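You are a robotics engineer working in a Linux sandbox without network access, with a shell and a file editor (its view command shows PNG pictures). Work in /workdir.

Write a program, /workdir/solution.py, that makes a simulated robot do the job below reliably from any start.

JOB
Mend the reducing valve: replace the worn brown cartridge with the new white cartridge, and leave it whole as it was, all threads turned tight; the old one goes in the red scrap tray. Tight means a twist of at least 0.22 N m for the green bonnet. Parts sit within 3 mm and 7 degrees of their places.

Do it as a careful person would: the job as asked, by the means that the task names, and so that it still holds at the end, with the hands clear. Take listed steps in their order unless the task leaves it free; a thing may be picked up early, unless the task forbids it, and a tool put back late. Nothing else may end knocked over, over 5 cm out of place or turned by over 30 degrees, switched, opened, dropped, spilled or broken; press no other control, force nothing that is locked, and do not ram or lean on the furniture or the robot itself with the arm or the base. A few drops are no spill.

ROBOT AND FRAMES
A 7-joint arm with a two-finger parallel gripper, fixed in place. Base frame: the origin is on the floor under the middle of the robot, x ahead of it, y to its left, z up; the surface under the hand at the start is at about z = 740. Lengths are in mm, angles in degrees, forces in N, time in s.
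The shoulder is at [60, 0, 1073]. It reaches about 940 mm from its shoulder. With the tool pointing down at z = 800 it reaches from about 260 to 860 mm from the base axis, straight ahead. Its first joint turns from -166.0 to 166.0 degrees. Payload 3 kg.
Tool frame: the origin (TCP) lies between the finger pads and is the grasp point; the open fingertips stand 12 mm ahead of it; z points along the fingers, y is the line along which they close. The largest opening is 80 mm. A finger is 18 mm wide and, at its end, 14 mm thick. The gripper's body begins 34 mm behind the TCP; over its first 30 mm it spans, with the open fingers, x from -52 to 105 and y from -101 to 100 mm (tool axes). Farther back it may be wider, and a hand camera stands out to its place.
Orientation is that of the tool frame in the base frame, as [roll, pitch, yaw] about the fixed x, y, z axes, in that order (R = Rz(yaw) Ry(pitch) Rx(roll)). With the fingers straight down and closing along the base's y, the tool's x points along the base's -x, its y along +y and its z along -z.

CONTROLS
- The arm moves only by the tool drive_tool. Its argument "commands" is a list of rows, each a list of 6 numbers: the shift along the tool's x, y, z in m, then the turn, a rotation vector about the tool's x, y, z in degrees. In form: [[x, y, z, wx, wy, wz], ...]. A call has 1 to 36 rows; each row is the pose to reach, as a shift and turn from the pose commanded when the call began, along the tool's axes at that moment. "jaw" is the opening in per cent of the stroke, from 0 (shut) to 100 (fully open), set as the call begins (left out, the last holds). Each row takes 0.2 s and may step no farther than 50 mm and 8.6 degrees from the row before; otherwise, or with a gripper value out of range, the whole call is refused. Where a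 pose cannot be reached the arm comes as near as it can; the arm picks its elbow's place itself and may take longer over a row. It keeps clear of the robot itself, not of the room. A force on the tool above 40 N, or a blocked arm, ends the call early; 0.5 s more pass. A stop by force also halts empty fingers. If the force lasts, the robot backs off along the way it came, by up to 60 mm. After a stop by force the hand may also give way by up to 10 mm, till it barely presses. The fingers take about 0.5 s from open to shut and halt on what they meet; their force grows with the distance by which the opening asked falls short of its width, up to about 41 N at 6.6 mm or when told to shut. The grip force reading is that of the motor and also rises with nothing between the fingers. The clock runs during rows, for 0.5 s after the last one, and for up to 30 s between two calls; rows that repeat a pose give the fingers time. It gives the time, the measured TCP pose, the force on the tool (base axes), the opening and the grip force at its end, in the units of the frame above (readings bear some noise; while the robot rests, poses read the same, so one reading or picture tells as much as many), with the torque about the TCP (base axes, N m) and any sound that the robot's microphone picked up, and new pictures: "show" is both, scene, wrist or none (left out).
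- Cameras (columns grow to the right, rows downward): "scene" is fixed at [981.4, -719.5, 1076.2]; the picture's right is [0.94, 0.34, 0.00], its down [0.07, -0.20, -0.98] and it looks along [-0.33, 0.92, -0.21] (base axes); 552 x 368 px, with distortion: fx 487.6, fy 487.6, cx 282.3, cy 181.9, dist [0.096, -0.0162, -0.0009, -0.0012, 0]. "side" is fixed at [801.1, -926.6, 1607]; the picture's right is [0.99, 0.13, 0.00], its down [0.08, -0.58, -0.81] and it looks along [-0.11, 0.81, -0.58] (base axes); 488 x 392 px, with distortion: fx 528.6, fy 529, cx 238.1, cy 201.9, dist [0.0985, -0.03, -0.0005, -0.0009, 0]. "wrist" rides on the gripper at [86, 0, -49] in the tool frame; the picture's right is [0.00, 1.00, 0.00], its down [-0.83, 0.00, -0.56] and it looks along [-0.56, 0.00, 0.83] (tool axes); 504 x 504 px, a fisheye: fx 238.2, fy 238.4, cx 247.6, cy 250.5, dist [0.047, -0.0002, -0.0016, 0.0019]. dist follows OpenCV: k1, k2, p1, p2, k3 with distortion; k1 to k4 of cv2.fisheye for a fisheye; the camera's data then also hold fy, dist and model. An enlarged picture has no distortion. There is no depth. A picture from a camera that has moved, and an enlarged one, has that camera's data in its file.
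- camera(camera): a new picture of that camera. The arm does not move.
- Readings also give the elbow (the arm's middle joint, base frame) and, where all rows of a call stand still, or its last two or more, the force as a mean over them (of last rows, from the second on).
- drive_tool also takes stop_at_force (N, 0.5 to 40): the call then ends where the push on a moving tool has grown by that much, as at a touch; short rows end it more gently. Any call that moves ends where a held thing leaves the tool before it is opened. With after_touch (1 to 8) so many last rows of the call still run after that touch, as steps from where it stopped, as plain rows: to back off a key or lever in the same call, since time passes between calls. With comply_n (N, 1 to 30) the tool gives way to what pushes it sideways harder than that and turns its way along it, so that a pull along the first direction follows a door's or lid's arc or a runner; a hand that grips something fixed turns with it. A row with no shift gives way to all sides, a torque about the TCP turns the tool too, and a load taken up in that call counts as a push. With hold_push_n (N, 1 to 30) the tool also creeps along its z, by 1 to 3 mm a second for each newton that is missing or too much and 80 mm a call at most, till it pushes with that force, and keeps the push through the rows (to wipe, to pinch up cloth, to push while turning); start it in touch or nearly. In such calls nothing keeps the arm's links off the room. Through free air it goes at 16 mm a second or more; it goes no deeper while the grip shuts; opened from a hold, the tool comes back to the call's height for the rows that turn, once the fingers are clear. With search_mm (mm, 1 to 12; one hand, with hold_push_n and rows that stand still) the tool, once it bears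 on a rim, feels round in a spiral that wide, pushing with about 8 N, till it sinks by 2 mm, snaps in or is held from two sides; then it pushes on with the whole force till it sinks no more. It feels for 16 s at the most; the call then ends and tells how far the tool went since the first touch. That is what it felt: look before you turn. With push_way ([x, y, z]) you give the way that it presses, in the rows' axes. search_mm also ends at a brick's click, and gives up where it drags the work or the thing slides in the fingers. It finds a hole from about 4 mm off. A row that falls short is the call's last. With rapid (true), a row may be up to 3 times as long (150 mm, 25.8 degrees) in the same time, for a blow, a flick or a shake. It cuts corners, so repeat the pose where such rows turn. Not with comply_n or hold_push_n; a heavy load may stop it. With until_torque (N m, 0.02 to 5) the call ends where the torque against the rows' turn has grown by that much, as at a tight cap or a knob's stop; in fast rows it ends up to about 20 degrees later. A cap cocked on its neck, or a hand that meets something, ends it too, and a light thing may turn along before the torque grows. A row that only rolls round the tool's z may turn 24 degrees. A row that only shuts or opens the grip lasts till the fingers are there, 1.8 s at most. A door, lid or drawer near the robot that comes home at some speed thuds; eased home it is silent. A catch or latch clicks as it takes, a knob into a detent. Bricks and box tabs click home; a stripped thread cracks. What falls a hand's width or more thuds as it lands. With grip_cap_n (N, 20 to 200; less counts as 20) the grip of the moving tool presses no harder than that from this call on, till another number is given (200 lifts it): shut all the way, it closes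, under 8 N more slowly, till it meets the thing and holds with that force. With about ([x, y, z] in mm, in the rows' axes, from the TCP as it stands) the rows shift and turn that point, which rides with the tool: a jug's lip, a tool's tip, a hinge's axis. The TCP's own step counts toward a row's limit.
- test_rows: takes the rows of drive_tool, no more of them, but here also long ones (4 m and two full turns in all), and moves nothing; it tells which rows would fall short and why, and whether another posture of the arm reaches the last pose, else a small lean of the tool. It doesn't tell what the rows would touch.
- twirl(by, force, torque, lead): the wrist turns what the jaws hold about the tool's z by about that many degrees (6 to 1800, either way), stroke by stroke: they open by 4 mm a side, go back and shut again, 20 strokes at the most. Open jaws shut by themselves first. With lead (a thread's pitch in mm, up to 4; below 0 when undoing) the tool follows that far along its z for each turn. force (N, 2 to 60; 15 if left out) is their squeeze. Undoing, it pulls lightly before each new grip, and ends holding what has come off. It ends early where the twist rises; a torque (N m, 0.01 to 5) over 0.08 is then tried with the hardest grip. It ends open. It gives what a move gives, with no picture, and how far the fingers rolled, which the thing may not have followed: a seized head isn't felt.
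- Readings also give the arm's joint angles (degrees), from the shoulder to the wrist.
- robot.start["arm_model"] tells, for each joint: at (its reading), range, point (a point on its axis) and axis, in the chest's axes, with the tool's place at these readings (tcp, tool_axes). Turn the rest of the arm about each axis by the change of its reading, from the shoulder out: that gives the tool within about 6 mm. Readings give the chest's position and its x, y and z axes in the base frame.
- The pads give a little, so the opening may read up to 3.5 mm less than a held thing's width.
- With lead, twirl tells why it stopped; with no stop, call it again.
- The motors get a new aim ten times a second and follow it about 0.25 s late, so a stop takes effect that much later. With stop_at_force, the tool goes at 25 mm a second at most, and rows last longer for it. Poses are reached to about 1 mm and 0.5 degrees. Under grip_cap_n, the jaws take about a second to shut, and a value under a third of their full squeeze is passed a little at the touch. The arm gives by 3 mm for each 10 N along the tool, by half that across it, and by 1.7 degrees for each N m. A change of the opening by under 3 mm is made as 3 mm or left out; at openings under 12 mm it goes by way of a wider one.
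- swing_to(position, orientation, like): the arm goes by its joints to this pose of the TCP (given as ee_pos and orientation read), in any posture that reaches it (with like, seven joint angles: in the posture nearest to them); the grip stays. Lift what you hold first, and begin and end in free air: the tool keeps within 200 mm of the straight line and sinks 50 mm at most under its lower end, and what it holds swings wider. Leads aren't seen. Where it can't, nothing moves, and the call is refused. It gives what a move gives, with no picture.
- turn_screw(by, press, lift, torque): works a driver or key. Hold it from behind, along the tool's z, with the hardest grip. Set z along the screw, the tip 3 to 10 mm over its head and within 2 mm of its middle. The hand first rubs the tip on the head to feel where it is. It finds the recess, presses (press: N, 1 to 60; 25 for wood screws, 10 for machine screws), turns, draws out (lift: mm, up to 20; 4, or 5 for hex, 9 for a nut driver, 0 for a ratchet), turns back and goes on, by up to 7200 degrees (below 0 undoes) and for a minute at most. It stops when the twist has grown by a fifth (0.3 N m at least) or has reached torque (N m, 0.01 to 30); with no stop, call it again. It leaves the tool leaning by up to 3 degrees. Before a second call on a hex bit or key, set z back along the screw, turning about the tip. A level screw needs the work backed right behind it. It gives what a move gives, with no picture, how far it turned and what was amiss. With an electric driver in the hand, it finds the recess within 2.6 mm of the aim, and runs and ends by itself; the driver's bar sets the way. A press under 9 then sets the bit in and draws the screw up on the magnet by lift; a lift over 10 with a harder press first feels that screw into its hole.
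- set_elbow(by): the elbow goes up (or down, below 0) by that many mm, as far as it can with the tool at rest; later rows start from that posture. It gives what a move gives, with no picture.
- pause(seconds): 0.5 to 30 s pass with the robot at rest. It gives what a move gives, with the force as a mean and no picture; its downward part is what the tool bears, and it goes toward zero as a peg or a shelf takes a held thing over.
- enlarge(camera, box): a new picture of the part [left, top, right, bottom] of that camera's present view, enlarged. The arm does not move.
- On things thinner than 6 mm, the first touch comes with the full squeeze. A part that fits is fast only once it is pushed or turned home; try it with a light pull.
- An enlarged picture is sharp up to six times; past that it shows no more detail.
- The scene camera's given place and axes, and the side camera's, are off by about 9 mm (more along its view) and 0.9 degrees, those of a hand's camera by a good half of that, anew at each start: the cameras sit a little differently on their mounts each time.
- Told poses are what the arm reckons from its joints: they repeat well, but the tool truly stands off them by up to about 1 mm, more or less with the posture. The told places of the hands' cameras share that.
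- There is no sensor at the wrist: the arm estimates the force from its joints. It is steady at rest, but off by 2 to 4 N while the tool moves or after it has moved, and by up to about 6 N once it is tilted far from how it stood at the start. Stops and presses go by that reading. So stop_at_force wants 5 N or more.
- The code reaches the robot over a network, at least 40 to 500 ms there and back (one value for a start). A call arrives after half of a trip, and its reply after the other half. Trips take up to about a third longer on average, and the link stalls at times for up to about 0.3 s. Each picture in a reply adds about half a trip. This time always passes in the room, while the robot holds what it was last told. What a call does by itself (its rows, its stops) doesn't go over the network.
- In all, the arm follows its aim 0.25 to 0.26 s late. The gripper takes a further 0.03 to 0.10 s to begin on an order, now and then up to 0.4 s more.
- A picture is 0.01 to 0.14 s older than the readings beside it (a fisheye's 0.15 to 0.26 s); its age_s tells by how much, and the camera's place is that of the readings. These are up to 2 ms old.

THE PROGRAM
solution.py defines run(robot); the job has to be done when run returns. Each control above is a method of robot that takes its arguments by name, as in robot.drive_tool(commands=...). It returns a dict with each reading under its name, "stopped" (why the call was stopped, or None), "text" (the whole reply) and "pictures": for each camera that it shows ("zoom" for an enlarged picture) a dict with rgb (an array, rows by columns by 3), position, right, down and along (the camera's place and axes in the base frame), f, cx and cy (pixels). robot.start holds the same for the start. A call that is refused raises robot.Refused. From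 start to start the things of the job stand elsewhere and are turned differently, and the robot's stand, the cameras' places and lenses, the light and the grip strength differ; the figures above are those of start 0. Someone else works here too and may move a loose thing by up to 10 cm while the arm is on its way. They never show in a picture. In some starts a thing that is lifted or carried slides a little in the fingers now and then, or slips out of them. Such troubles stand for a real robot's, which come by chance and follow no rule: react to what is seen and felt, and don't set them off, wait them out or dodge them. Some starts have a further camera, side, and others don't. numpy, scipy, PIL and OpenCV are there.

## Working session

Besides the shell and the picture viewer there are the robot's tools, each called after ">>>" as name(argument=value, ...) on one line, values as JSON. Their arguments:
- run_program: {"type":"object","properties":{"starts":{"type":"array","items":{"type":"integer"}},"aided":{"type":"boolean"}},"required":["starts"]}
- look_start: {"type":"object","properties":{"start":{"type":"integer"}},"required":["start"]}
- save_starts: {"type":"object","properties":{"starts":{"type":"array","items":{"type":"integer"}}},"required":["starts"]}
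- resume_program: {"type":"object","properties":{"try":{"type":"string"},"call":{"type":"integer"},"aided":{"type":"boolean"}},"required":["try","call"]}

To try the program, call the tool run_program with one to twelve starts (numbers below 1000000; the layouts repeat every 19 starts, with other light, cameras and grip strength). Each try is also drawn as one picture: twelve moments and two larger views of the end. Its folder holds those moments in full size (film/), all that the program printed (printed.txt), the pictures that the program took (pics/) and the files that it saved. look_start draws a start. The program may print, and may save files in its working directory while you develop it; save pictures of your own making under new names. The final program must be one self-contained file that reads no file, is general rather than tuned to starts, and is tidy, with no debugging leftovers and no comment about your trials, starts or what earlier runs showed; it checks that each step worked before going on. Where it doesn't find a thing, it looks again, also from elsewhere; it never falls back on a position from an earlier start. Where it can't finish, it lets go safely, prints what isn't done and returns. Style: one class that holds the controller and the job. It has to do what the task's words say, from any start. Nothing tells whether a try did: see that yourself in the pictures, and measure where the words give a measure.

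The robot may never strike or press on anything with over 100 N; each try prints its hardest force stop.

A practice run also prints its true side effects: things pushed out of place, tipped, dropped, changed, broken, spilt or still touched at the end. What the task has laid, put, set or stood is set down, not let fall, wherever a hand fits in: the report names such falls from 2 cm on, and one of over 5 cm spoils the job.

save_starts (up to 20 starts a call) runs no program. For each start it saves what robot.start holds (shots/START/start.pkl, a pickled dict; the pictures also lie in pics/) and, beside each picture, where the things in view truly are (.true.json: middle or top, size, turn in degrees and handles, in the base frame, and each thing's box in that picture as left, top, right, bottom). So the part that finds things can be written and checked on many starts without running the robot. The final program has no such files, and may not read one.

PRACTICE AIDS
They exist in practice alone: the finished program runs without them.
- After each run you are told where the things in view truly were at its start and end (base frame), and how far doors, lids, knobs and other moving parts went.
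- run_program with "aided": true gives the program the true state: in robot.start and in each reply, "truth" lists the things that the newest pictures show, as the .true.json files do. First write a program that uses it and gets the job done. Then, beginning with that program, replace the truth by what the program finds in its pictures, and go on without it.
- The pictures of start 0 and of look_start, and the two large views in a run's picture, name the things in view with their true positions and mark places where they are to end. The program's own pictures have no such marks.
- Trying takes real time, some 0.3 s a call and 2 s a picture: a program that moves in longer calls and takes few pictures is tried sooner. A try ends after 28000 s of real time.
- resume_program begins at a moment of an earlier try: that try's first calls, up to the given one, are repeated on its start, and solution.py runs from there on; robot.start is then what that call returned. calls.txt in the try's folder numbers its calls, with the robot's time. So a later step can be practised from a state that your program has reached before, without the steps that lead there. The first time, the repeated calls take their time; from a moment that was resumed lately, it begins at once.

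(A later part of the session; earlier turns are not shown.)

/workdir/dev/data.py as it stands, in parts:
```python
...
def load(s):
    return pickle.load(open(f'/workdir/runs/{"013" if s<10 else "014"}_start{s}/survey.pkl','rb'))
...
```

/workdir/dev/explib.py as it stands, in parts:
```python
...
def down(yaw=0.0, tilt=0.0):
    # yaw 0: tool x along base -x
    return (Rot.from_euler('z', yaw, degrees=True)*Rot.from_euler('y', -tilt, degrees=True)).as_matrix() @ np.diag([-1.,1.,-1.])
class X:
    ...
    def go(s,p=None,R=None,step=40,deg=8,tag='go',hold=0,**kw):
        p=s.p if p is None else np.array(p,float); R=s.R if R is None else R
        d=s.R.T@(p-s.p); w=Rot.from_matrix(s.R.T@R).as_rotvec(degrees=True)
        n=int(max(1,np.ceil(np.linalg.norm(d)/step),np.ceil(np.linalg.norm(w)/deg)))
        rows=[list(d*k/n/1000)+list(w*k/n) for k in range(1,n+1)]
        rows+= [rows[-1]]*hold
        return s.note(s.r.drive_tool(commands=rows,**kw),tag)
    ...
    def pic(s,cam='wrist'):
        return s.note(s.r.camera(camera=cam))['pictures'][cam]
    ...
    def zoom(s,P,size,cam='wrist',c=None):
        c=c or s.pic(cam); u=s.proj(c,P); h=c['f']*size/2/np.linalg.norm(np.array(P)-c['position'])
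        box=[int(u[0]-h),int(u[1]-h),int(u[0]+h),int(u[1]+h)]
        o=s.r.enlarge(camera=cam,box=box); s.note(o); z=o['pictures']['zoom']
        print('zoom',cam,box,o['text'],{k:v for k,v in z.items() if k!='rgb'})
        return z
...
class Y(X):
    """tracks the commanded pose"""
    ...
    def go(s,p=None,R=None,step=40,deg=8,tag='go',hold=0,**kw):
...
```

View /workdir/pics/m.png

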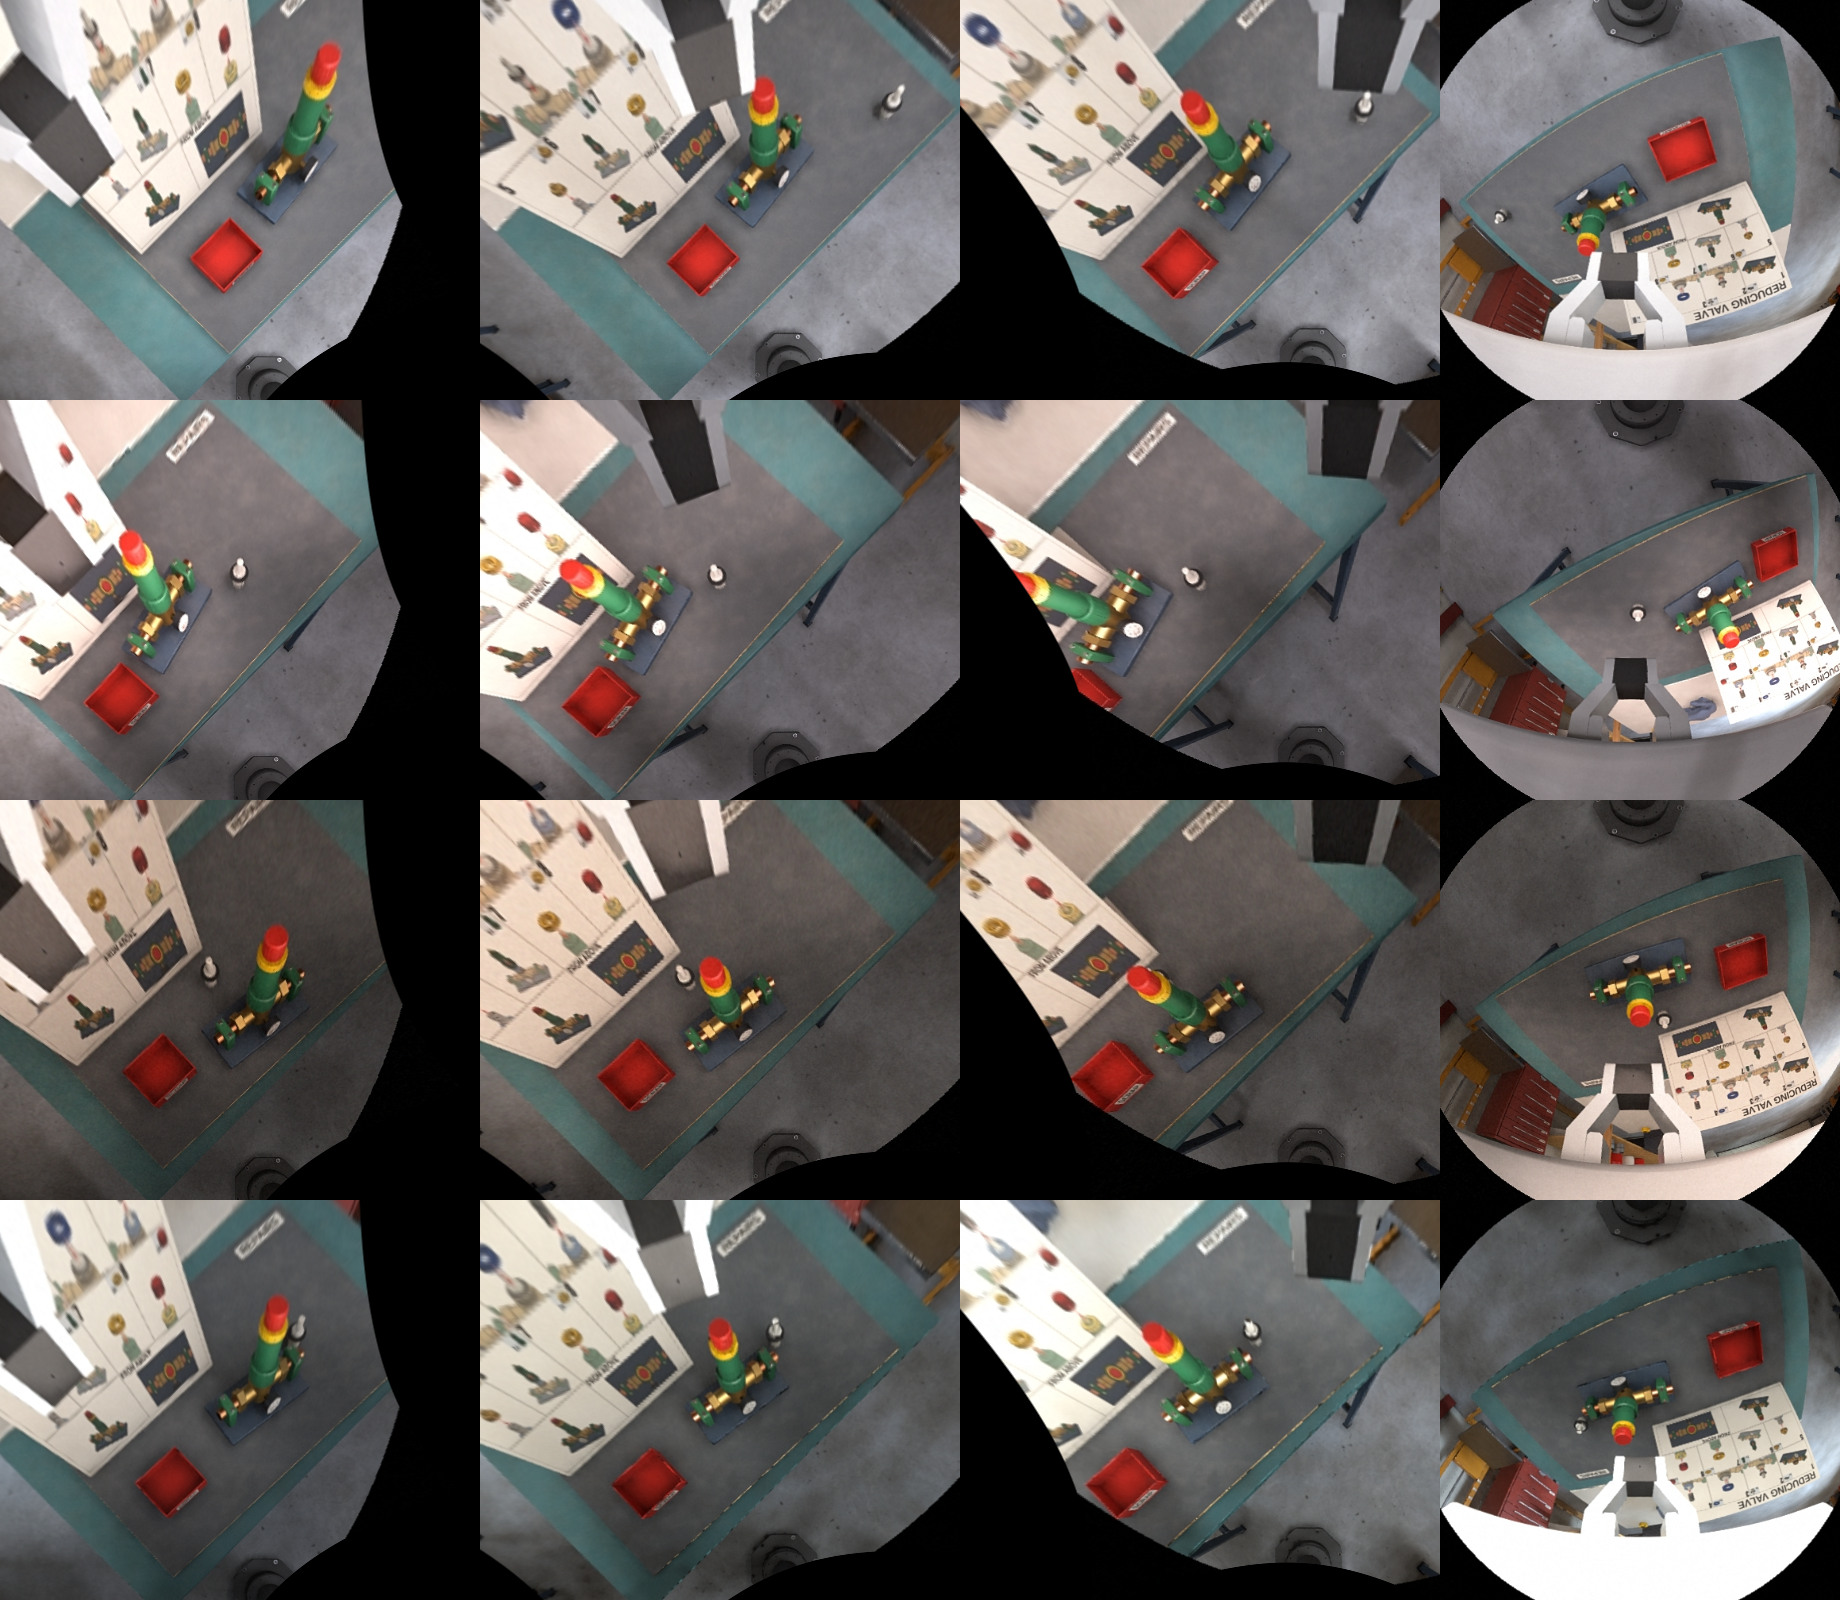

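```bash
cd /workdir
cat > dev/fitdev.py <<'E'
import numpy as np, cv2, json
from scipy.spatial.transform import Rotation
from PIL import Image
def mkview(c,rgb=None):
    rgb=c['rgb'] if rgb is None else rgb
    v=dict(c); v['rgb']=rgb; v['position']=np.array(c['position'],float); v['axes']=np.array([c['right'],c['down'],c['along']],float).T
    v['axes']=Rotation.from_matrix(v['axes']).as_matrix()
    v['lab']=cv2.GaussianBlur(cv2.cvtColor(np.ascontiguousarray(rgb),cv2.COLOR_RGB2LAB).astype(np.float32),(0,0),1.0)
    return v
def fromfile(p):
    return mkview(json.load(open(p+'.json')),np.array(Image.open(p+'.png').convert('RGB')))
def project(v,P):
    q=(P-v['position'])@v['axes']
    return np.array([v['cx'],v['cy']])+v['f']*q[...,:2]/q[...,2:]
def sample(img,u):
    u=u.astype(np.float32); f=u.reshape(-1,u.shape[-2],2)
    o=cv2.remap(img,f[...,0],f[...,1],cv2.INTER_LINEAR,borderMode=cv2.BORDER_REPLICATE)
    return o.reshape(u.shape[:-1]+img.shape[2:])
def outline(profs,eye):
    """profs: list of (n,2) arrays; returns pts, tangents, ids"""
    ras=np.zeros((4*260,4*64),np.uint8)
    for p in profs: cv2.fillPoly(ras,[np.round((p+[0,30])*4).astype(np.int32)],1)
    ras=cv2.erode(ras,np.ones((3,3),np.uint8))
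    P=[];T=[];I=[]; az=np.arctan2(eye[1],eye[0]); rho=np.hypot(*eye[:2])
    for k,p in enumerate(profs):
        for j,(r,z) in enumerate(p):
            if r>0:
                a=np.linspace(0,2*np.pi,int(r*4)+8,endpoint=False)
                P.append(np.c_[r*np.cos(a),r*np.sin(a),a*0+z]);T.append(np.c_[-np.sin(a),np.cos(a),0*a]);I+= [(k,j,0)]*len(a)
            r2,z2=p[(j+1)%len(p)]
            if r>0 and r==r2 and z2-z>2 and rho>r:
                zz=np.arange(z+1,z2,1.5)
                for s in (-1,1):
                    a=az+s*np.arccos(r/rho)
                    P.append(np.c_[zz*0+r*np.cos(a),zz*0+r*np.sin(a),zz]);T.append(np.tile([0,0,1.],(len(zz),1)));I+=[(k,j,1)]*len(zz)
    P=np.vstack(P);T=np.vstack(T);I=np.array(I)
    d=eye-P; d/=np.linalg.norm(d,axis=1)[:,None]
    S=P[:,None]+d[:,None]*np.arange(0.8,110,0.8)[None,:,None]
    ri=np.clip(np.round(np.hypot(S[...,0],S[...,1])*4).astype(int),0,255); zi=np.clip(np.round((S[...,2]+30)*4).astype(int),0,1039)
    ok=~ras[zi,ri].any(1)
    return P[ok],T[ok],I[ok]
def scan(v,W,TW,reach):
    u=project(v,W); t=project(v,W+0.1*TW)-u; t/=np.linalg.norm(t,axis=1)[:,None]+1e-9; n=np.c_[t[:,1],-t[:,0]]
    off=np.arange(-reach-1,reach+1.01,0.5)
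    line=sum(sample(v['lab'],(u+s*t)[:,None]+n[:,None]*off[None,:,None]) for s in (-1.5,0,1.5))/3
    g=np.linalg.norm(line[:,4:]-line[:,:-4],axis=2)/2
    inside=(u>3).all(1)&(u<500).all(1)
    return u,n,off[2:-2],g*inside[:,None]
def match(off,g,sig):
    peak=np.zeros_like(g,bool); peak[:,1:-1]=(g[:,1:-1]>=g[:,:-2])&(g[:,1:-1]>g[:,2:])
    w=peak*g**2/(g**2+9)*np.exp(-0.5*(off/sig)**2)
    k=w.argmax(1).clip(1,len(off)-2); i=np.arange(len(g))
    a,b,c=g[i,k-1],g[i,k],g[i,k+1]
    return off[k]+0.5*np.clip(0.5*(a-c)/np.minimum(a-2*b+c,-1e-6),-.5,.5),w[i,k]
def fit(views,profs_of,place,sigma,widths=(2.5,1.5,1,0.6,0.4,0.3,0.3),q=None,mask=None):
    sigma=np.array(sigma,float); q=np.zeros(len(sigma)) if q is None else np.array(q,float)
    for wd in widths:
        H=np.diag(1/sigma**2); b=-q/sigma**2; sc=[]
        for iv,v in enumerate(views):
            o,A=place(q,iv); pr=profs_of(q)
            P,T,I=outline(pr,(v['position']-o)@A)
            if mask: m=mask(iv,o+P@A.T,I); P,T,I=P[m],T[m],I[m]
            px=v['f']/((o+A@P.mean(0)-v['position'])@v['axes'][:,2])
            u,n,off,g=scan(v,o+P@A.T,T@A.T,int(3*wd*px)+2)
            e,w=match(off,g,wd*px); sc.append(w.mean())
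            J=[]
            for k in range(len(q)):
                q2=q.copy(); q2[k]+=0.01; o2,A2=place(q2,iv); p2=profs_of(q2); P2=P
                if p2 is not pr:
                    D=np.array([p2[a][j]-pr[a][j] for a,j,_ in I]); r=np.hypot(P[:,0],P[:,1])
                    P2=np.c_[P[:,:2]*(1+D[:,0]/r)[:,None],P[:,2]+D[:,1]*(I[:,2]==0)]
                J.append(((project(v,o2+P2@A2.T)-u)*n).sum(1)/0.01/px)
            J=np.array(J).T; w=w/wd**2/4
            H+=J.T@(J*w[:,None]); b+=J.T@(w*e/px)
        q=q+np.linalg.solve(H,b)
    return q,sc,np.sqrt(np.diag(np.linalg.inv(H)))
def draw(v,profs,o,A,k=1):
    P,T,I=outline(profs,(v['position']-o)@A); u=project(v,o+P@A.T)
    im=cv2.resize(v['rgb'],None,fx=k,fy=k,interpolation=cv2.INTER_CUBIC)
    for a in (u+0.5)*k-0.5: cv2.circle(im,(int(a[0]*16),int(a[1]*16)),10,(0,255,255),-1,cv2.LINE_AA,4)
    return im
def corrected(v,m):
    w=dict(v); w['position']=v['position']+v['axes']@m[:3]; w['axes']=v['axes']@Rotation.from_rotvec(m[3:6],degrees=True).as_matrix(); return w
def told(v,m,o,A=np.eye(3)):
    w=corrected(v,m); R=v['axes']@w['axes'].T
    return v['position']+R@(o-w['position']),R@A
E
cat > dev/v2.py <<'E'
from fitdev import *; from data import load
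np.set_printoptions(precision=2,suppress=True,linewidth=170)
A=lambda p,z=0: np.array(p,float)+[0,z]
bon=A([(0,0),(28.5,0),(28.5,26),(26.5,28),(22.2,28),(22.2,77),(21.2,78),(12,78),(12,85.5),(10.5,87),(6,87),(6,97),(5,98),(0,98)],66)
ring=A([(13,0),(23.3,0),(23.3,9),(13,9)],144)
knob=A([(0,0),(16.5,0),(16.5,17.8),(14.3,20),(0,20)],154)
profs=[bon,ring,knob]
ims=[]
for s in range(19):
    d=load(s); vs=[mkview(e['cam']) for e in d['D'][3:]]
    V=np.array(d['T']['red setting knob']['centre'][:2]+[749.])
    q,sc,sd=fit(vs,lambda q:profs,lambda q,i:told(vs[i],q[2:],V+[q[0],q[1],0]),[5,5,4,4,4,.6,.6,.6],widths=(4,3,2.5,2,1.5,1.5,1,1,0.6,0.4,0.3,0.3))
    res=[fit([corrected(v,q[2:])],lambda q:profs,lambda p,i:(V+[q[0],q[1],0]+p,np.eye(3)),[3,3,3],widths=(.6,.4,.3,.3))[0] for v in vs]
    print(s,q,np.array(sc),np.abs(res).max(0))
    if s==3:
        np.save('cal3.npy',q)
        ims=[draw(corrected(v,q[2:]),profs,V+[q[0],q[1],0],np.eye(3),1.5) for v in (vs[0],vs[2])]
Image.fromarray(np.hstack(ims)).save('/workdir/pics/m.png')
E
cd dev; time python3 v2.py
```

```text
0 [ 0.62  0.49  0.08  1.53 -3.8  -0.3   1.34  0.48] [0.13 0.14 0.15 0.18 0.17] [0.29 0.32 0.28]
1 [ 0.34 -0.   -1.19  5.25 -1.41  0.59  0.55  0.61] [0.21 0.22 0.15 0.21 0.2 ] [0.64 0.21 0.77]
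2 [ 0.29  0.46  2.8  -0.18  4.82 -0.15  0.36 -0.18] [0.5  0.54 0.49 0.54 0.44] [0.38 0.07 0.57]
3 [-1.86  0.55  0.56  0.47  1.33  0.59 -0.07  0.28] [0.49 0.5  0.51 0.49 0.46] [0.28 0.12 0.54]
4 [-0.34 -0.9  -1.51 -1.44 -8.06  0.6   0.25  0.14] [0.39 0.45 0.4  0.47 0.43] [0.54 0.44 0.58]
5 [-1.02  0.09  0.28  1.87  9.53  0.25 -0.07  0.48] [0.27 0.35 0.28 0.29 0.3 ] [0.98 0.87 2.27]
6 [-0.04  0.24  3.19  1.46 -2.27  0.53 -0.13  0.29] [0.51 0.56 0.51 0.55 0.5 ] [0.24 0.17 0.63]
7 [-1.28  0.45  3.74  1.58  1.69  0.67 -0.35  0.13] [0.51 0.56 0.52 0.53 0.52] [0.2  0.06 0.47]
8 [ 1.26 -0.72  1.33  1.73  8.89  0.2   0.08  0.17] [0.53 0.57 0.5  0.53 0.48] [0.19 0.11 0.53]
9 [ -0.15   0.96   0.07   2.04 -12.89   0.36  -0.56   0.28] [0.52 0.53 0.56 0.52 0.5 ] [0.31 0.25 0.34]
10 [ 0.07 -0.02  3.93 -0.33  3.88 -0.3   0.21 -0.02] [0.54 0.55 0.57 0.52 0.53] [0.25 0.35 0.41]
11 [ 1.22 -0.12  0.36 -1.52  6.83  0.27  0.11 -0.48] [0.49 0.5  0.45 0.5  0.48] [0.3  0.08 0.3 ]
12 [ 0.4   0.1  -2.07  4.84  9.63  1.31  0.4   0.34] [0.23 0.33 0.39 0.31 0.31] [0.35 1.14 1.65]
13 [ 0.44 -0.06 -1.19 -0.43 -5.77 -0.19 -0.42  0.02] [0.46 0.57 0.5  0.53 0.51] [0.46 0.16 0.54]
14 [-0.8   0.6   0.54  2.45 -2.17  0.15  0.09  0.28] [0.54 0.55 0.56 0.54 0.48] [0.27 0.14 0.63]
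15 [-0.08 -1.12 -3.71 -2.03  5.39  1.17  0.48 -0.1 ] [0.48 0.54 0.52 0.52 0.48] [0.18 0.22 0.51]
16 [ 0.01 -0.51 -3.32  1.21  4.62  0.41  0.17 -0.53] [0.53 0.48 0.56 0.52 0.48] [0.25 0.29 0.52]
17 [-1.48  0.08  0.34  2.13  0.59  0.14  0.28 -0.01] [0.52 0.47 0.49 0.51 0.46] [0.18 0.1  0.52]
18 [ 0.08 -0.33 -0.42 -0.09  3.52  0.62  0.    0.12] [0.48 0.53 0.47 0.51 0.46] [0.32 0.21 0.66]
real	0m20.880s
user	0m20.769s
sys	0m0.337s
```

View /workdir/pics/m.png

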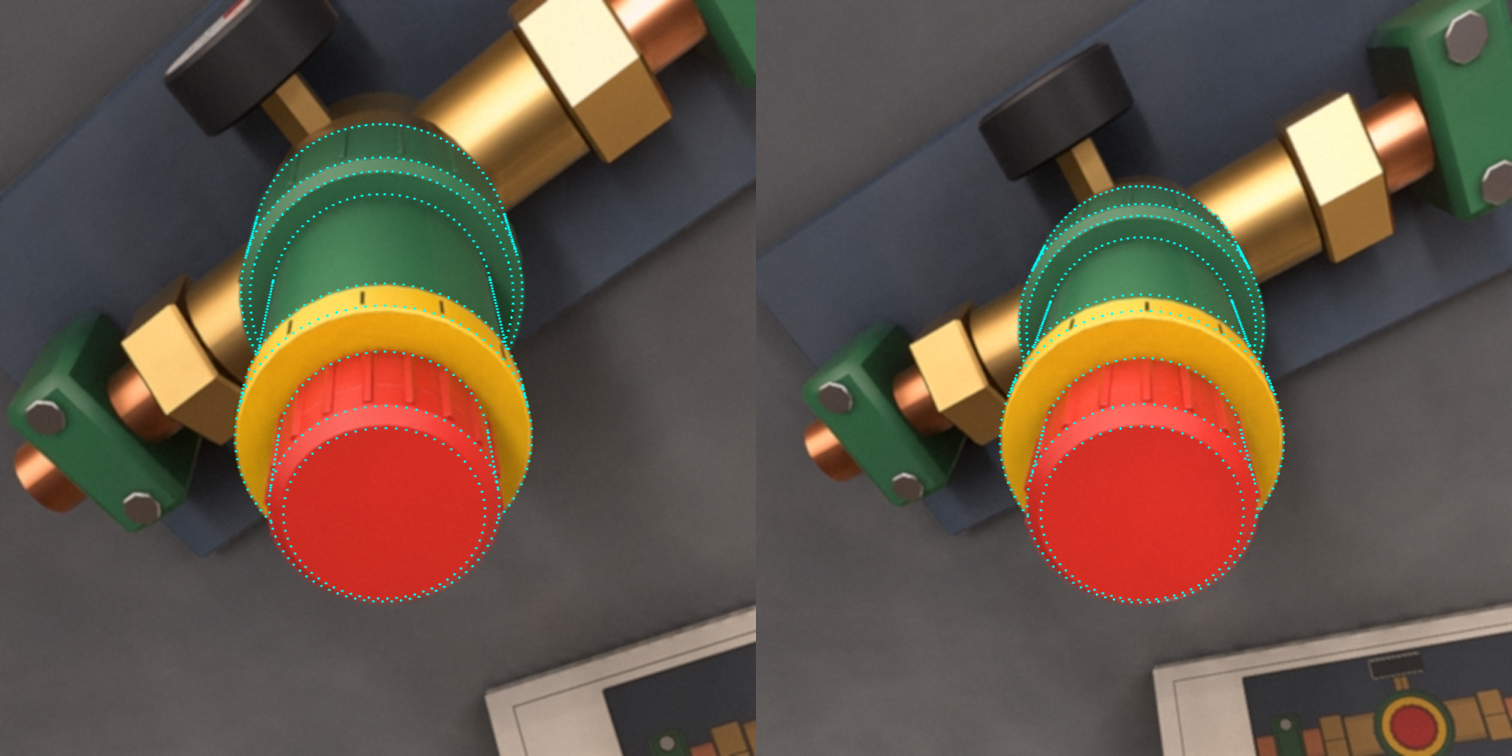

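```bash
cd /workdir; cat > dev/e12.py <<'E'
def run(robot):
    x=Y(robot); x.pic('side'); D={}
    x.go([585,192,940],jaw=100)
    for name in ('reducing valve body','red setting knob','yellow scale ring','worn brown cartridge','green bonnet','white cartridge','brass spring cup','steel spring','blue slip ring'):
        t=x.T[name]; c=np.array(t['centre']); top=t['foot_top_z'][1]; size=max(t['size'][0],t['size'][2])*1.45
        if 'body' in name: c[2]=820; size=80
        az=np.degrees(np.arctan2(c[1],c[0]-60)); D[name]=dict(T=t,V=[])
        z=max(top+35,828)
        x.go([x.cp[0],x.cp[1],900])
        for k,(back,dy) in enumerate(((75,0),(25,-30),(-10,30),(-60,0))):
            R=down(az+dy); P=np.array([c[0],c[1],z])-back*R[:,0]
            if np.hypot(P[0]-60,P[1])>780: P=np.array([c[0],c[1],z])
            if min(np.hypot(*(P[:2]-[740,99])),np.hypot(*(P[:2]-[585,192])))<70: P[2]=max(P[2],865)
            x.go([P[0],P[1],900],R)
            x.go(P,R,hold=1)
            D[name]['V'].append(x.zoom(c,size))
        D[name]['S']=[x.zoom(c,size*1.2,cam) for cam in ('scene',)]
    x.go([x.cp[0],x.cp[1],900])
    x.go([585,100,960],down(18),hold=1)
    D['hand']=[x.zoom([585,100,1040],420,cam) for cam in ('scene','side')]
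    D['handpose']=(x.p,x.R)
    pickle.dump(D,open('parts.pkl','wb'))
E
cat dev/explib.py dev/e12.py | sed 's/^            print(.    err/            0 and print("err"+'"'"'/; s/if tag:$/if tag and o["stopped"]:/; s/^        print(.zoom.,cam.*//' > solution.py; python3 -c "import ast;ast.parse(open('solution.py').read())"
```

```text
(no output)
```

>>> resume_program(try="007_start3", call=191, aided=true)

```text
start 3: the program crashed; ended at 516 s after 177 calls; force stops 0; side effects: none; picture: runs/015_start3/film.png
truly, at the start (base frame, mm): reducing valve body middle [585.0, 192.0, 788.0], turned -32.0 degrees; white cartridge middle [730.0, -27.0, 775.0], turned -2.0 degrees; yellow scale ring middle [585.0, 192.0, 898.0], turned -32.0 degrees; green bonnet middle [585.0, 192.0, 864.0], turned -32.0 degrees; red setting knob middle [585.0, 192.0, 913.0], turned -32.0 degrees; red scrap tray top [440.0, 388.0, 753.0], turned -47.0 degrees; red scrap tray middle [440.0, 388.0, 764.0], turned -47.0 degrees; leaflet middle [673.0, 510.0, 882.0], turned -47.0 degrees
truly, at the end (base frame, mm): reducing valve body middle [584.0, 193.0, 788.0], turned -32.0 degrees; white cartridge middle [730.0, -27.0, 775.0], turned -2.0 degrees; blue slip ring middle [680.0, 49.0, 754.0], turned -32.0 degrees; steel spring middle [560.0, 58.0, 767.0], turned -33.0 degrees; brass spring cup middle [641.0, -2.0, 759.0], turned -30.0 degrees; yellow scale ring middle [330.0, 350.0, 753.0], turned -31.0 degrees; green bonnet middle [739.0, 103.0, 798.0], turned 157.0 degrees; red setting knob middle [380.0, 299.0, 759.0], turned -33.0 degrees; worn brown cartridge middle [441.0, 387.0, 779.0], turned -31.0 degrees; red scrap tray top [440.0,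 387.0, 753.0], turned -47.0 degrees; grey kitting board middle [694.0, 255.0, 744.0], turned -47.0 degrees; red scrap tray middle [440.0, 387.0, 764.0], turned -47.0 degrees; leaflet middle [673.0, 510.0, 882.0], turned -47.0 degrees
Traceback (most recent call last):
  File "solution.py", line 84, in run
    D['hand']=[x.zoom([585,100,1040],420,cam) for cam in ('scene','side')]
               ~~~~~~^^^^^^^^^^^^^^^^^^^^^^^^
  File "solution.py", line 41, in zoom
    o=s.r.enlarge(camera=cam,box=box); s.note(o); z=o['pictures']['zoom']
Refused: -28 is not a number from 0 to 368
```

```bash
cd /workdir; d=$(ls -d runs/* | tail -1); python3 -c "
import pickle,numpy as np,cv2
from PIL import Image
D=pickle.load(open('$d/parts.pkl','rb'))
t=[]
for k,v in D.items():
    if 'hand' in k: continue
    t.append(cv2.resize(v['S'][0]['rgb'],(450,300)))
t+= [cv2.resize(h['rgb'],(450,300)) for h in D['hand']]+[t[0]*0]
Image.fromarray(np.vstack([np.hstack(t[i:i+4]) for i in (0,4,8)])).save('pics/m.png')
"
```

```text
Traceback (most recent call last):
  File "<string>", line 4, in <module>
    D=pickle.load(open('runs/015_start3/parts.pkl','rb'))
                  ~~~~^^^^^^^^^^^^^^^^^^^^^^^^^^^^^^^^^^
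FileNotFoundError: [Errno 2] No such file or directory: 'runs/015_start3/parts.pkl'
```

View /workdir/pics/m.png

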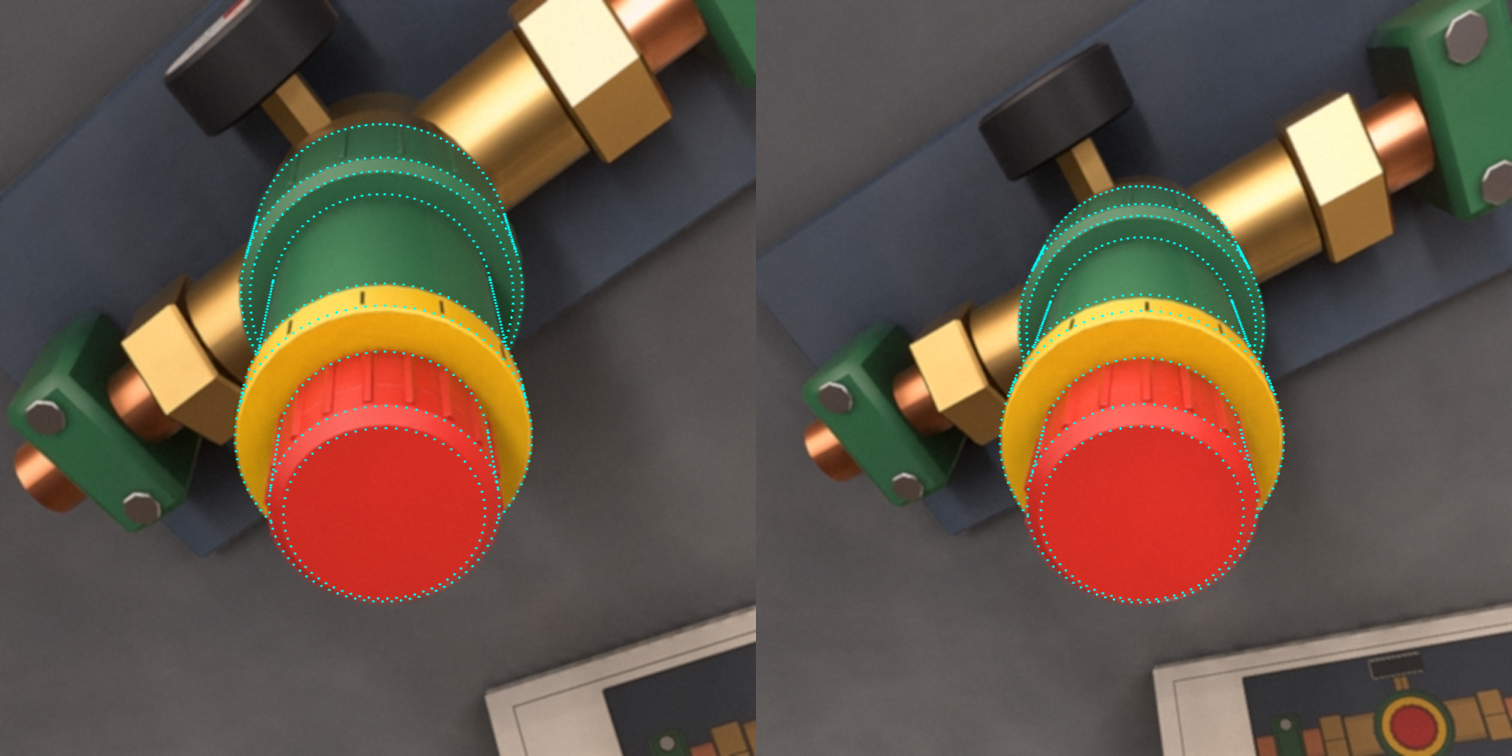

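```bash
cd /workdir; cd dev; cat > v3.py <<'E'
from fitdev import *
import glob,sys
np.set_printoptions(precision=2,suppress=True,linewidth=170)
Z=sorted(glob.glob('/workdir/runs/015_start3/pics/*zoom.png'))[-45:]
m=np.load('cal3.npy')[2:]
A=lambda p,z=0: np.array(p,float)+[0,z]
cart=A([(0,0),(13.5,0),(15,1.5),(15,24),(22.5,24),(22.5,27),(14.5,27),(14.5,31),(13.5,32),(7,32),(7,50.5),(5.5,52),(0,52)])
M=[('body',[584,193,749],A([(0,54),(15.5,54),(15.5,76.5),(17,78),(22.5,78),(24,76.5),(24,66),(27.5,66),(27.5,55),(27.5,40),(0,40)])),
('knob',[380,299,749],A([(0,0),(16.5,0),(16.5,17.8),(14.3,20),(0,20)])),
('yellow',[330,350,749],A([(13,0),(23.3,0),(23.3,9),(14,9),(13,8)])),
('worn',[441,387,753],cart),
('bonnet',[739,103,749],A([(0,0),(28.5,0),(28.5,26),(26.5,28),(22.2,28),(22.2,77),(21.2,78),(12,78),(12,85.5),(10.5,87),(6,87),(6,97),(5,98),(0,98)])),
('white',[730,-27,749],cart),
('cup',[641,-2,749],A([(0,0),(16.3,0),(16.3,10),(14.5,12),(7,12),(7,19),(6,20),(0,20)])),
('spring',[560,58,749],A([(8.5,0),(12.3,0),(12.3,35.5),(8.5,35.5)])),
('blue',[680,49,749],A([(15.3,0),(22.3,0),(22.3,10),(16.3,10),(15.3,9)]))]
ims=[]
for i,(name,o,p) in enumerate(M):
    vs=[corrected(fromfile(f[:-4]),m) for f in Z[5*i:5*i+4]]
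    o=np.array(o,float); pr=[p]
    q,sc,sd=fit(vs,lambda q:pr,lambda q,k:(o+q[:3]+np.r_[q[3+2*k:5+2*k],0],np.eye(3)),[4,4,1]+[.3]*8,widths=(3,2.5,2,1.5,1.5,1,1,0.6,0.4,0.3,0.3))
    idx=[j for j in range(len(p)) if p[j,0]>0]
    def po(z):
        g=p.copy(); g[idx]+=z[11:].reshape(-1,2); return [g]
    q2,sc2,sd=fit(vs,po,lambda q,k:(o+q[:3]+np.r_[q[3+2*k:5+2*k],0],np.eye(3)),[4,4,1]+[.3]*8+[.4]*(2*len(idx)),widths=(.6,0.4,0.3,0.3,.2,.2),q=np.r_[q,np.zeros(2*len(idx))])
    print(name,q[:3],np.array(sc),q2[:3],np.array(sc2)); print('   ',po(q2)[0].round(1).tolist())
    ims.append([draw(vs[k],pr,o+q[:3]+np.r_[q[3+2*k:5+2*k],0],np.eye(3),1)[40:-40,40:-40] for k in (2,)][0])
Image.fromarray(np.vstack([np.hstack(ims[i:i+3]) for i in (0,3,6)])).save('/workdir/pics/m.png')
E
python3 v3.py
```

```text
body [-1.23  0.97 -1.04] [0.68 0.62 0.56 0.54] [-1.07  1.06 -1.17] [0.66 0.64 0.56 0.54]
    [[0.0, 54.0], [15.3, 53.7], [15.5, 76.3], [17.0, 78.0], [22.4, 78.0], [24.1, 76.2], [24.2, 66.2], [27.7, 66.6], [27.8, 54.9], [27.4, 40.0], [0.0, 40.0]]
knob [-2.04  0.04  0.35] [0.26 0.53 0.57 0.61] [-1.11  0.9  -1.  ] [0.67 0.69 0.71 0.68]
    [[0.0, 0.0], [16.9, -0.1], [16.9, 17.9], [14.9, 19.9], [0.0, 20.0]]
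yellow [-0.79  0.46 -1.64] [0.6  0.73 0.67 0.63] [-0.72  0.54 -1.27] [0.83 0.88 0.83 0.85]
    [[12.7, 0.5], [23.5, 0.0], [23.4, 8.5], [13.6, 9.0], [12.5, 7.9]]
worn [-1.35  0.53 -1.55] [0.67 0.63 0.6  0.55] [-1.47  0.41 -1.21] [0.63 0.68 0.65 0.6 ]
    [[0.0, 0.0], [13.6, 0.2], [14.9, 1.7], [15.0, 24.0], [22.4, 24.0], [22.4, 26.4], [14.4, 26.9], [14.5, 30.8], [13.3, 32.1], [7.0, 32.0], [7.0, 50.6], [5.5, 52.1], [0.0, 52.0]]
bonnet [-0.02 -3.94 -1.23] [0.57 0.43 0.48 0.49] [ 0.12 -3.89 -1.26] [0.5  0.53 0.6  0.58]
    [[0.0, 0.0], [29.3, -0.0], [29.1, 26.5], [26.9, 28.5], [22.1, 28.2], [21.9, 77.0], [21.3, 77.9], [12.1, 77.8], [12.0, 85.5], [10.4, 87.0], [5.8, 86.9], [6.0, 96.5], [4.7, 97.7], [0.0, 98.0]]
white [ 0.24  0.9  -1.69] [0.75 0.67 0.71 0.66] [ 0.05  0.9  -1.39] [0.72 0.7  0.76 0.69]
    [[0.0, 0.0], [13.4, 0.1], [15.0, 1.8], [15.0, 24.0], [22.4, 24.1], [22.5, 26.3], [14.5, 27.0], [14.5, 30.8], [13.3, 32.1], [7.0, 32.0], [7.0, 50.6], [5.5, 52.0], [0.0, 52.0]]
cup [-0.93  1.29 -0.97] [0.76 0.66 0.58 0.52] [-0.61  1.32 -1.54] [0.86 0.74 0.69 0.7 ]
    [[0.0, 0.0], [16.3, 0.2], [16.4, 9.8], [14.9, 11.4], [7.0, 11.5], [7.0, 19.4], [6.0, 20.4], [0.0, 20.0]]
spring [-0.2   1.18 -1.9 ] [0.59 0.51 0.37 0.37] [-0.68  1.12 -1.37] [0.52 0.5  0.44 0.38]
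    [[8.4, -0.1], [11.7, 0.3], [11.9, 35.2], [8.5, 35.3]]
blue [-0.83  1.2  -1.62] [0.68 0.69 0.69 0.59] [-0.98  1.16 -1.03] [0.7  0.78 0.78 0.73]
    [[15.2, 0.5], [22.4, 0.0], [22.3, 9.5], [16.0, 10.0], [15.0, 8.9]]
```

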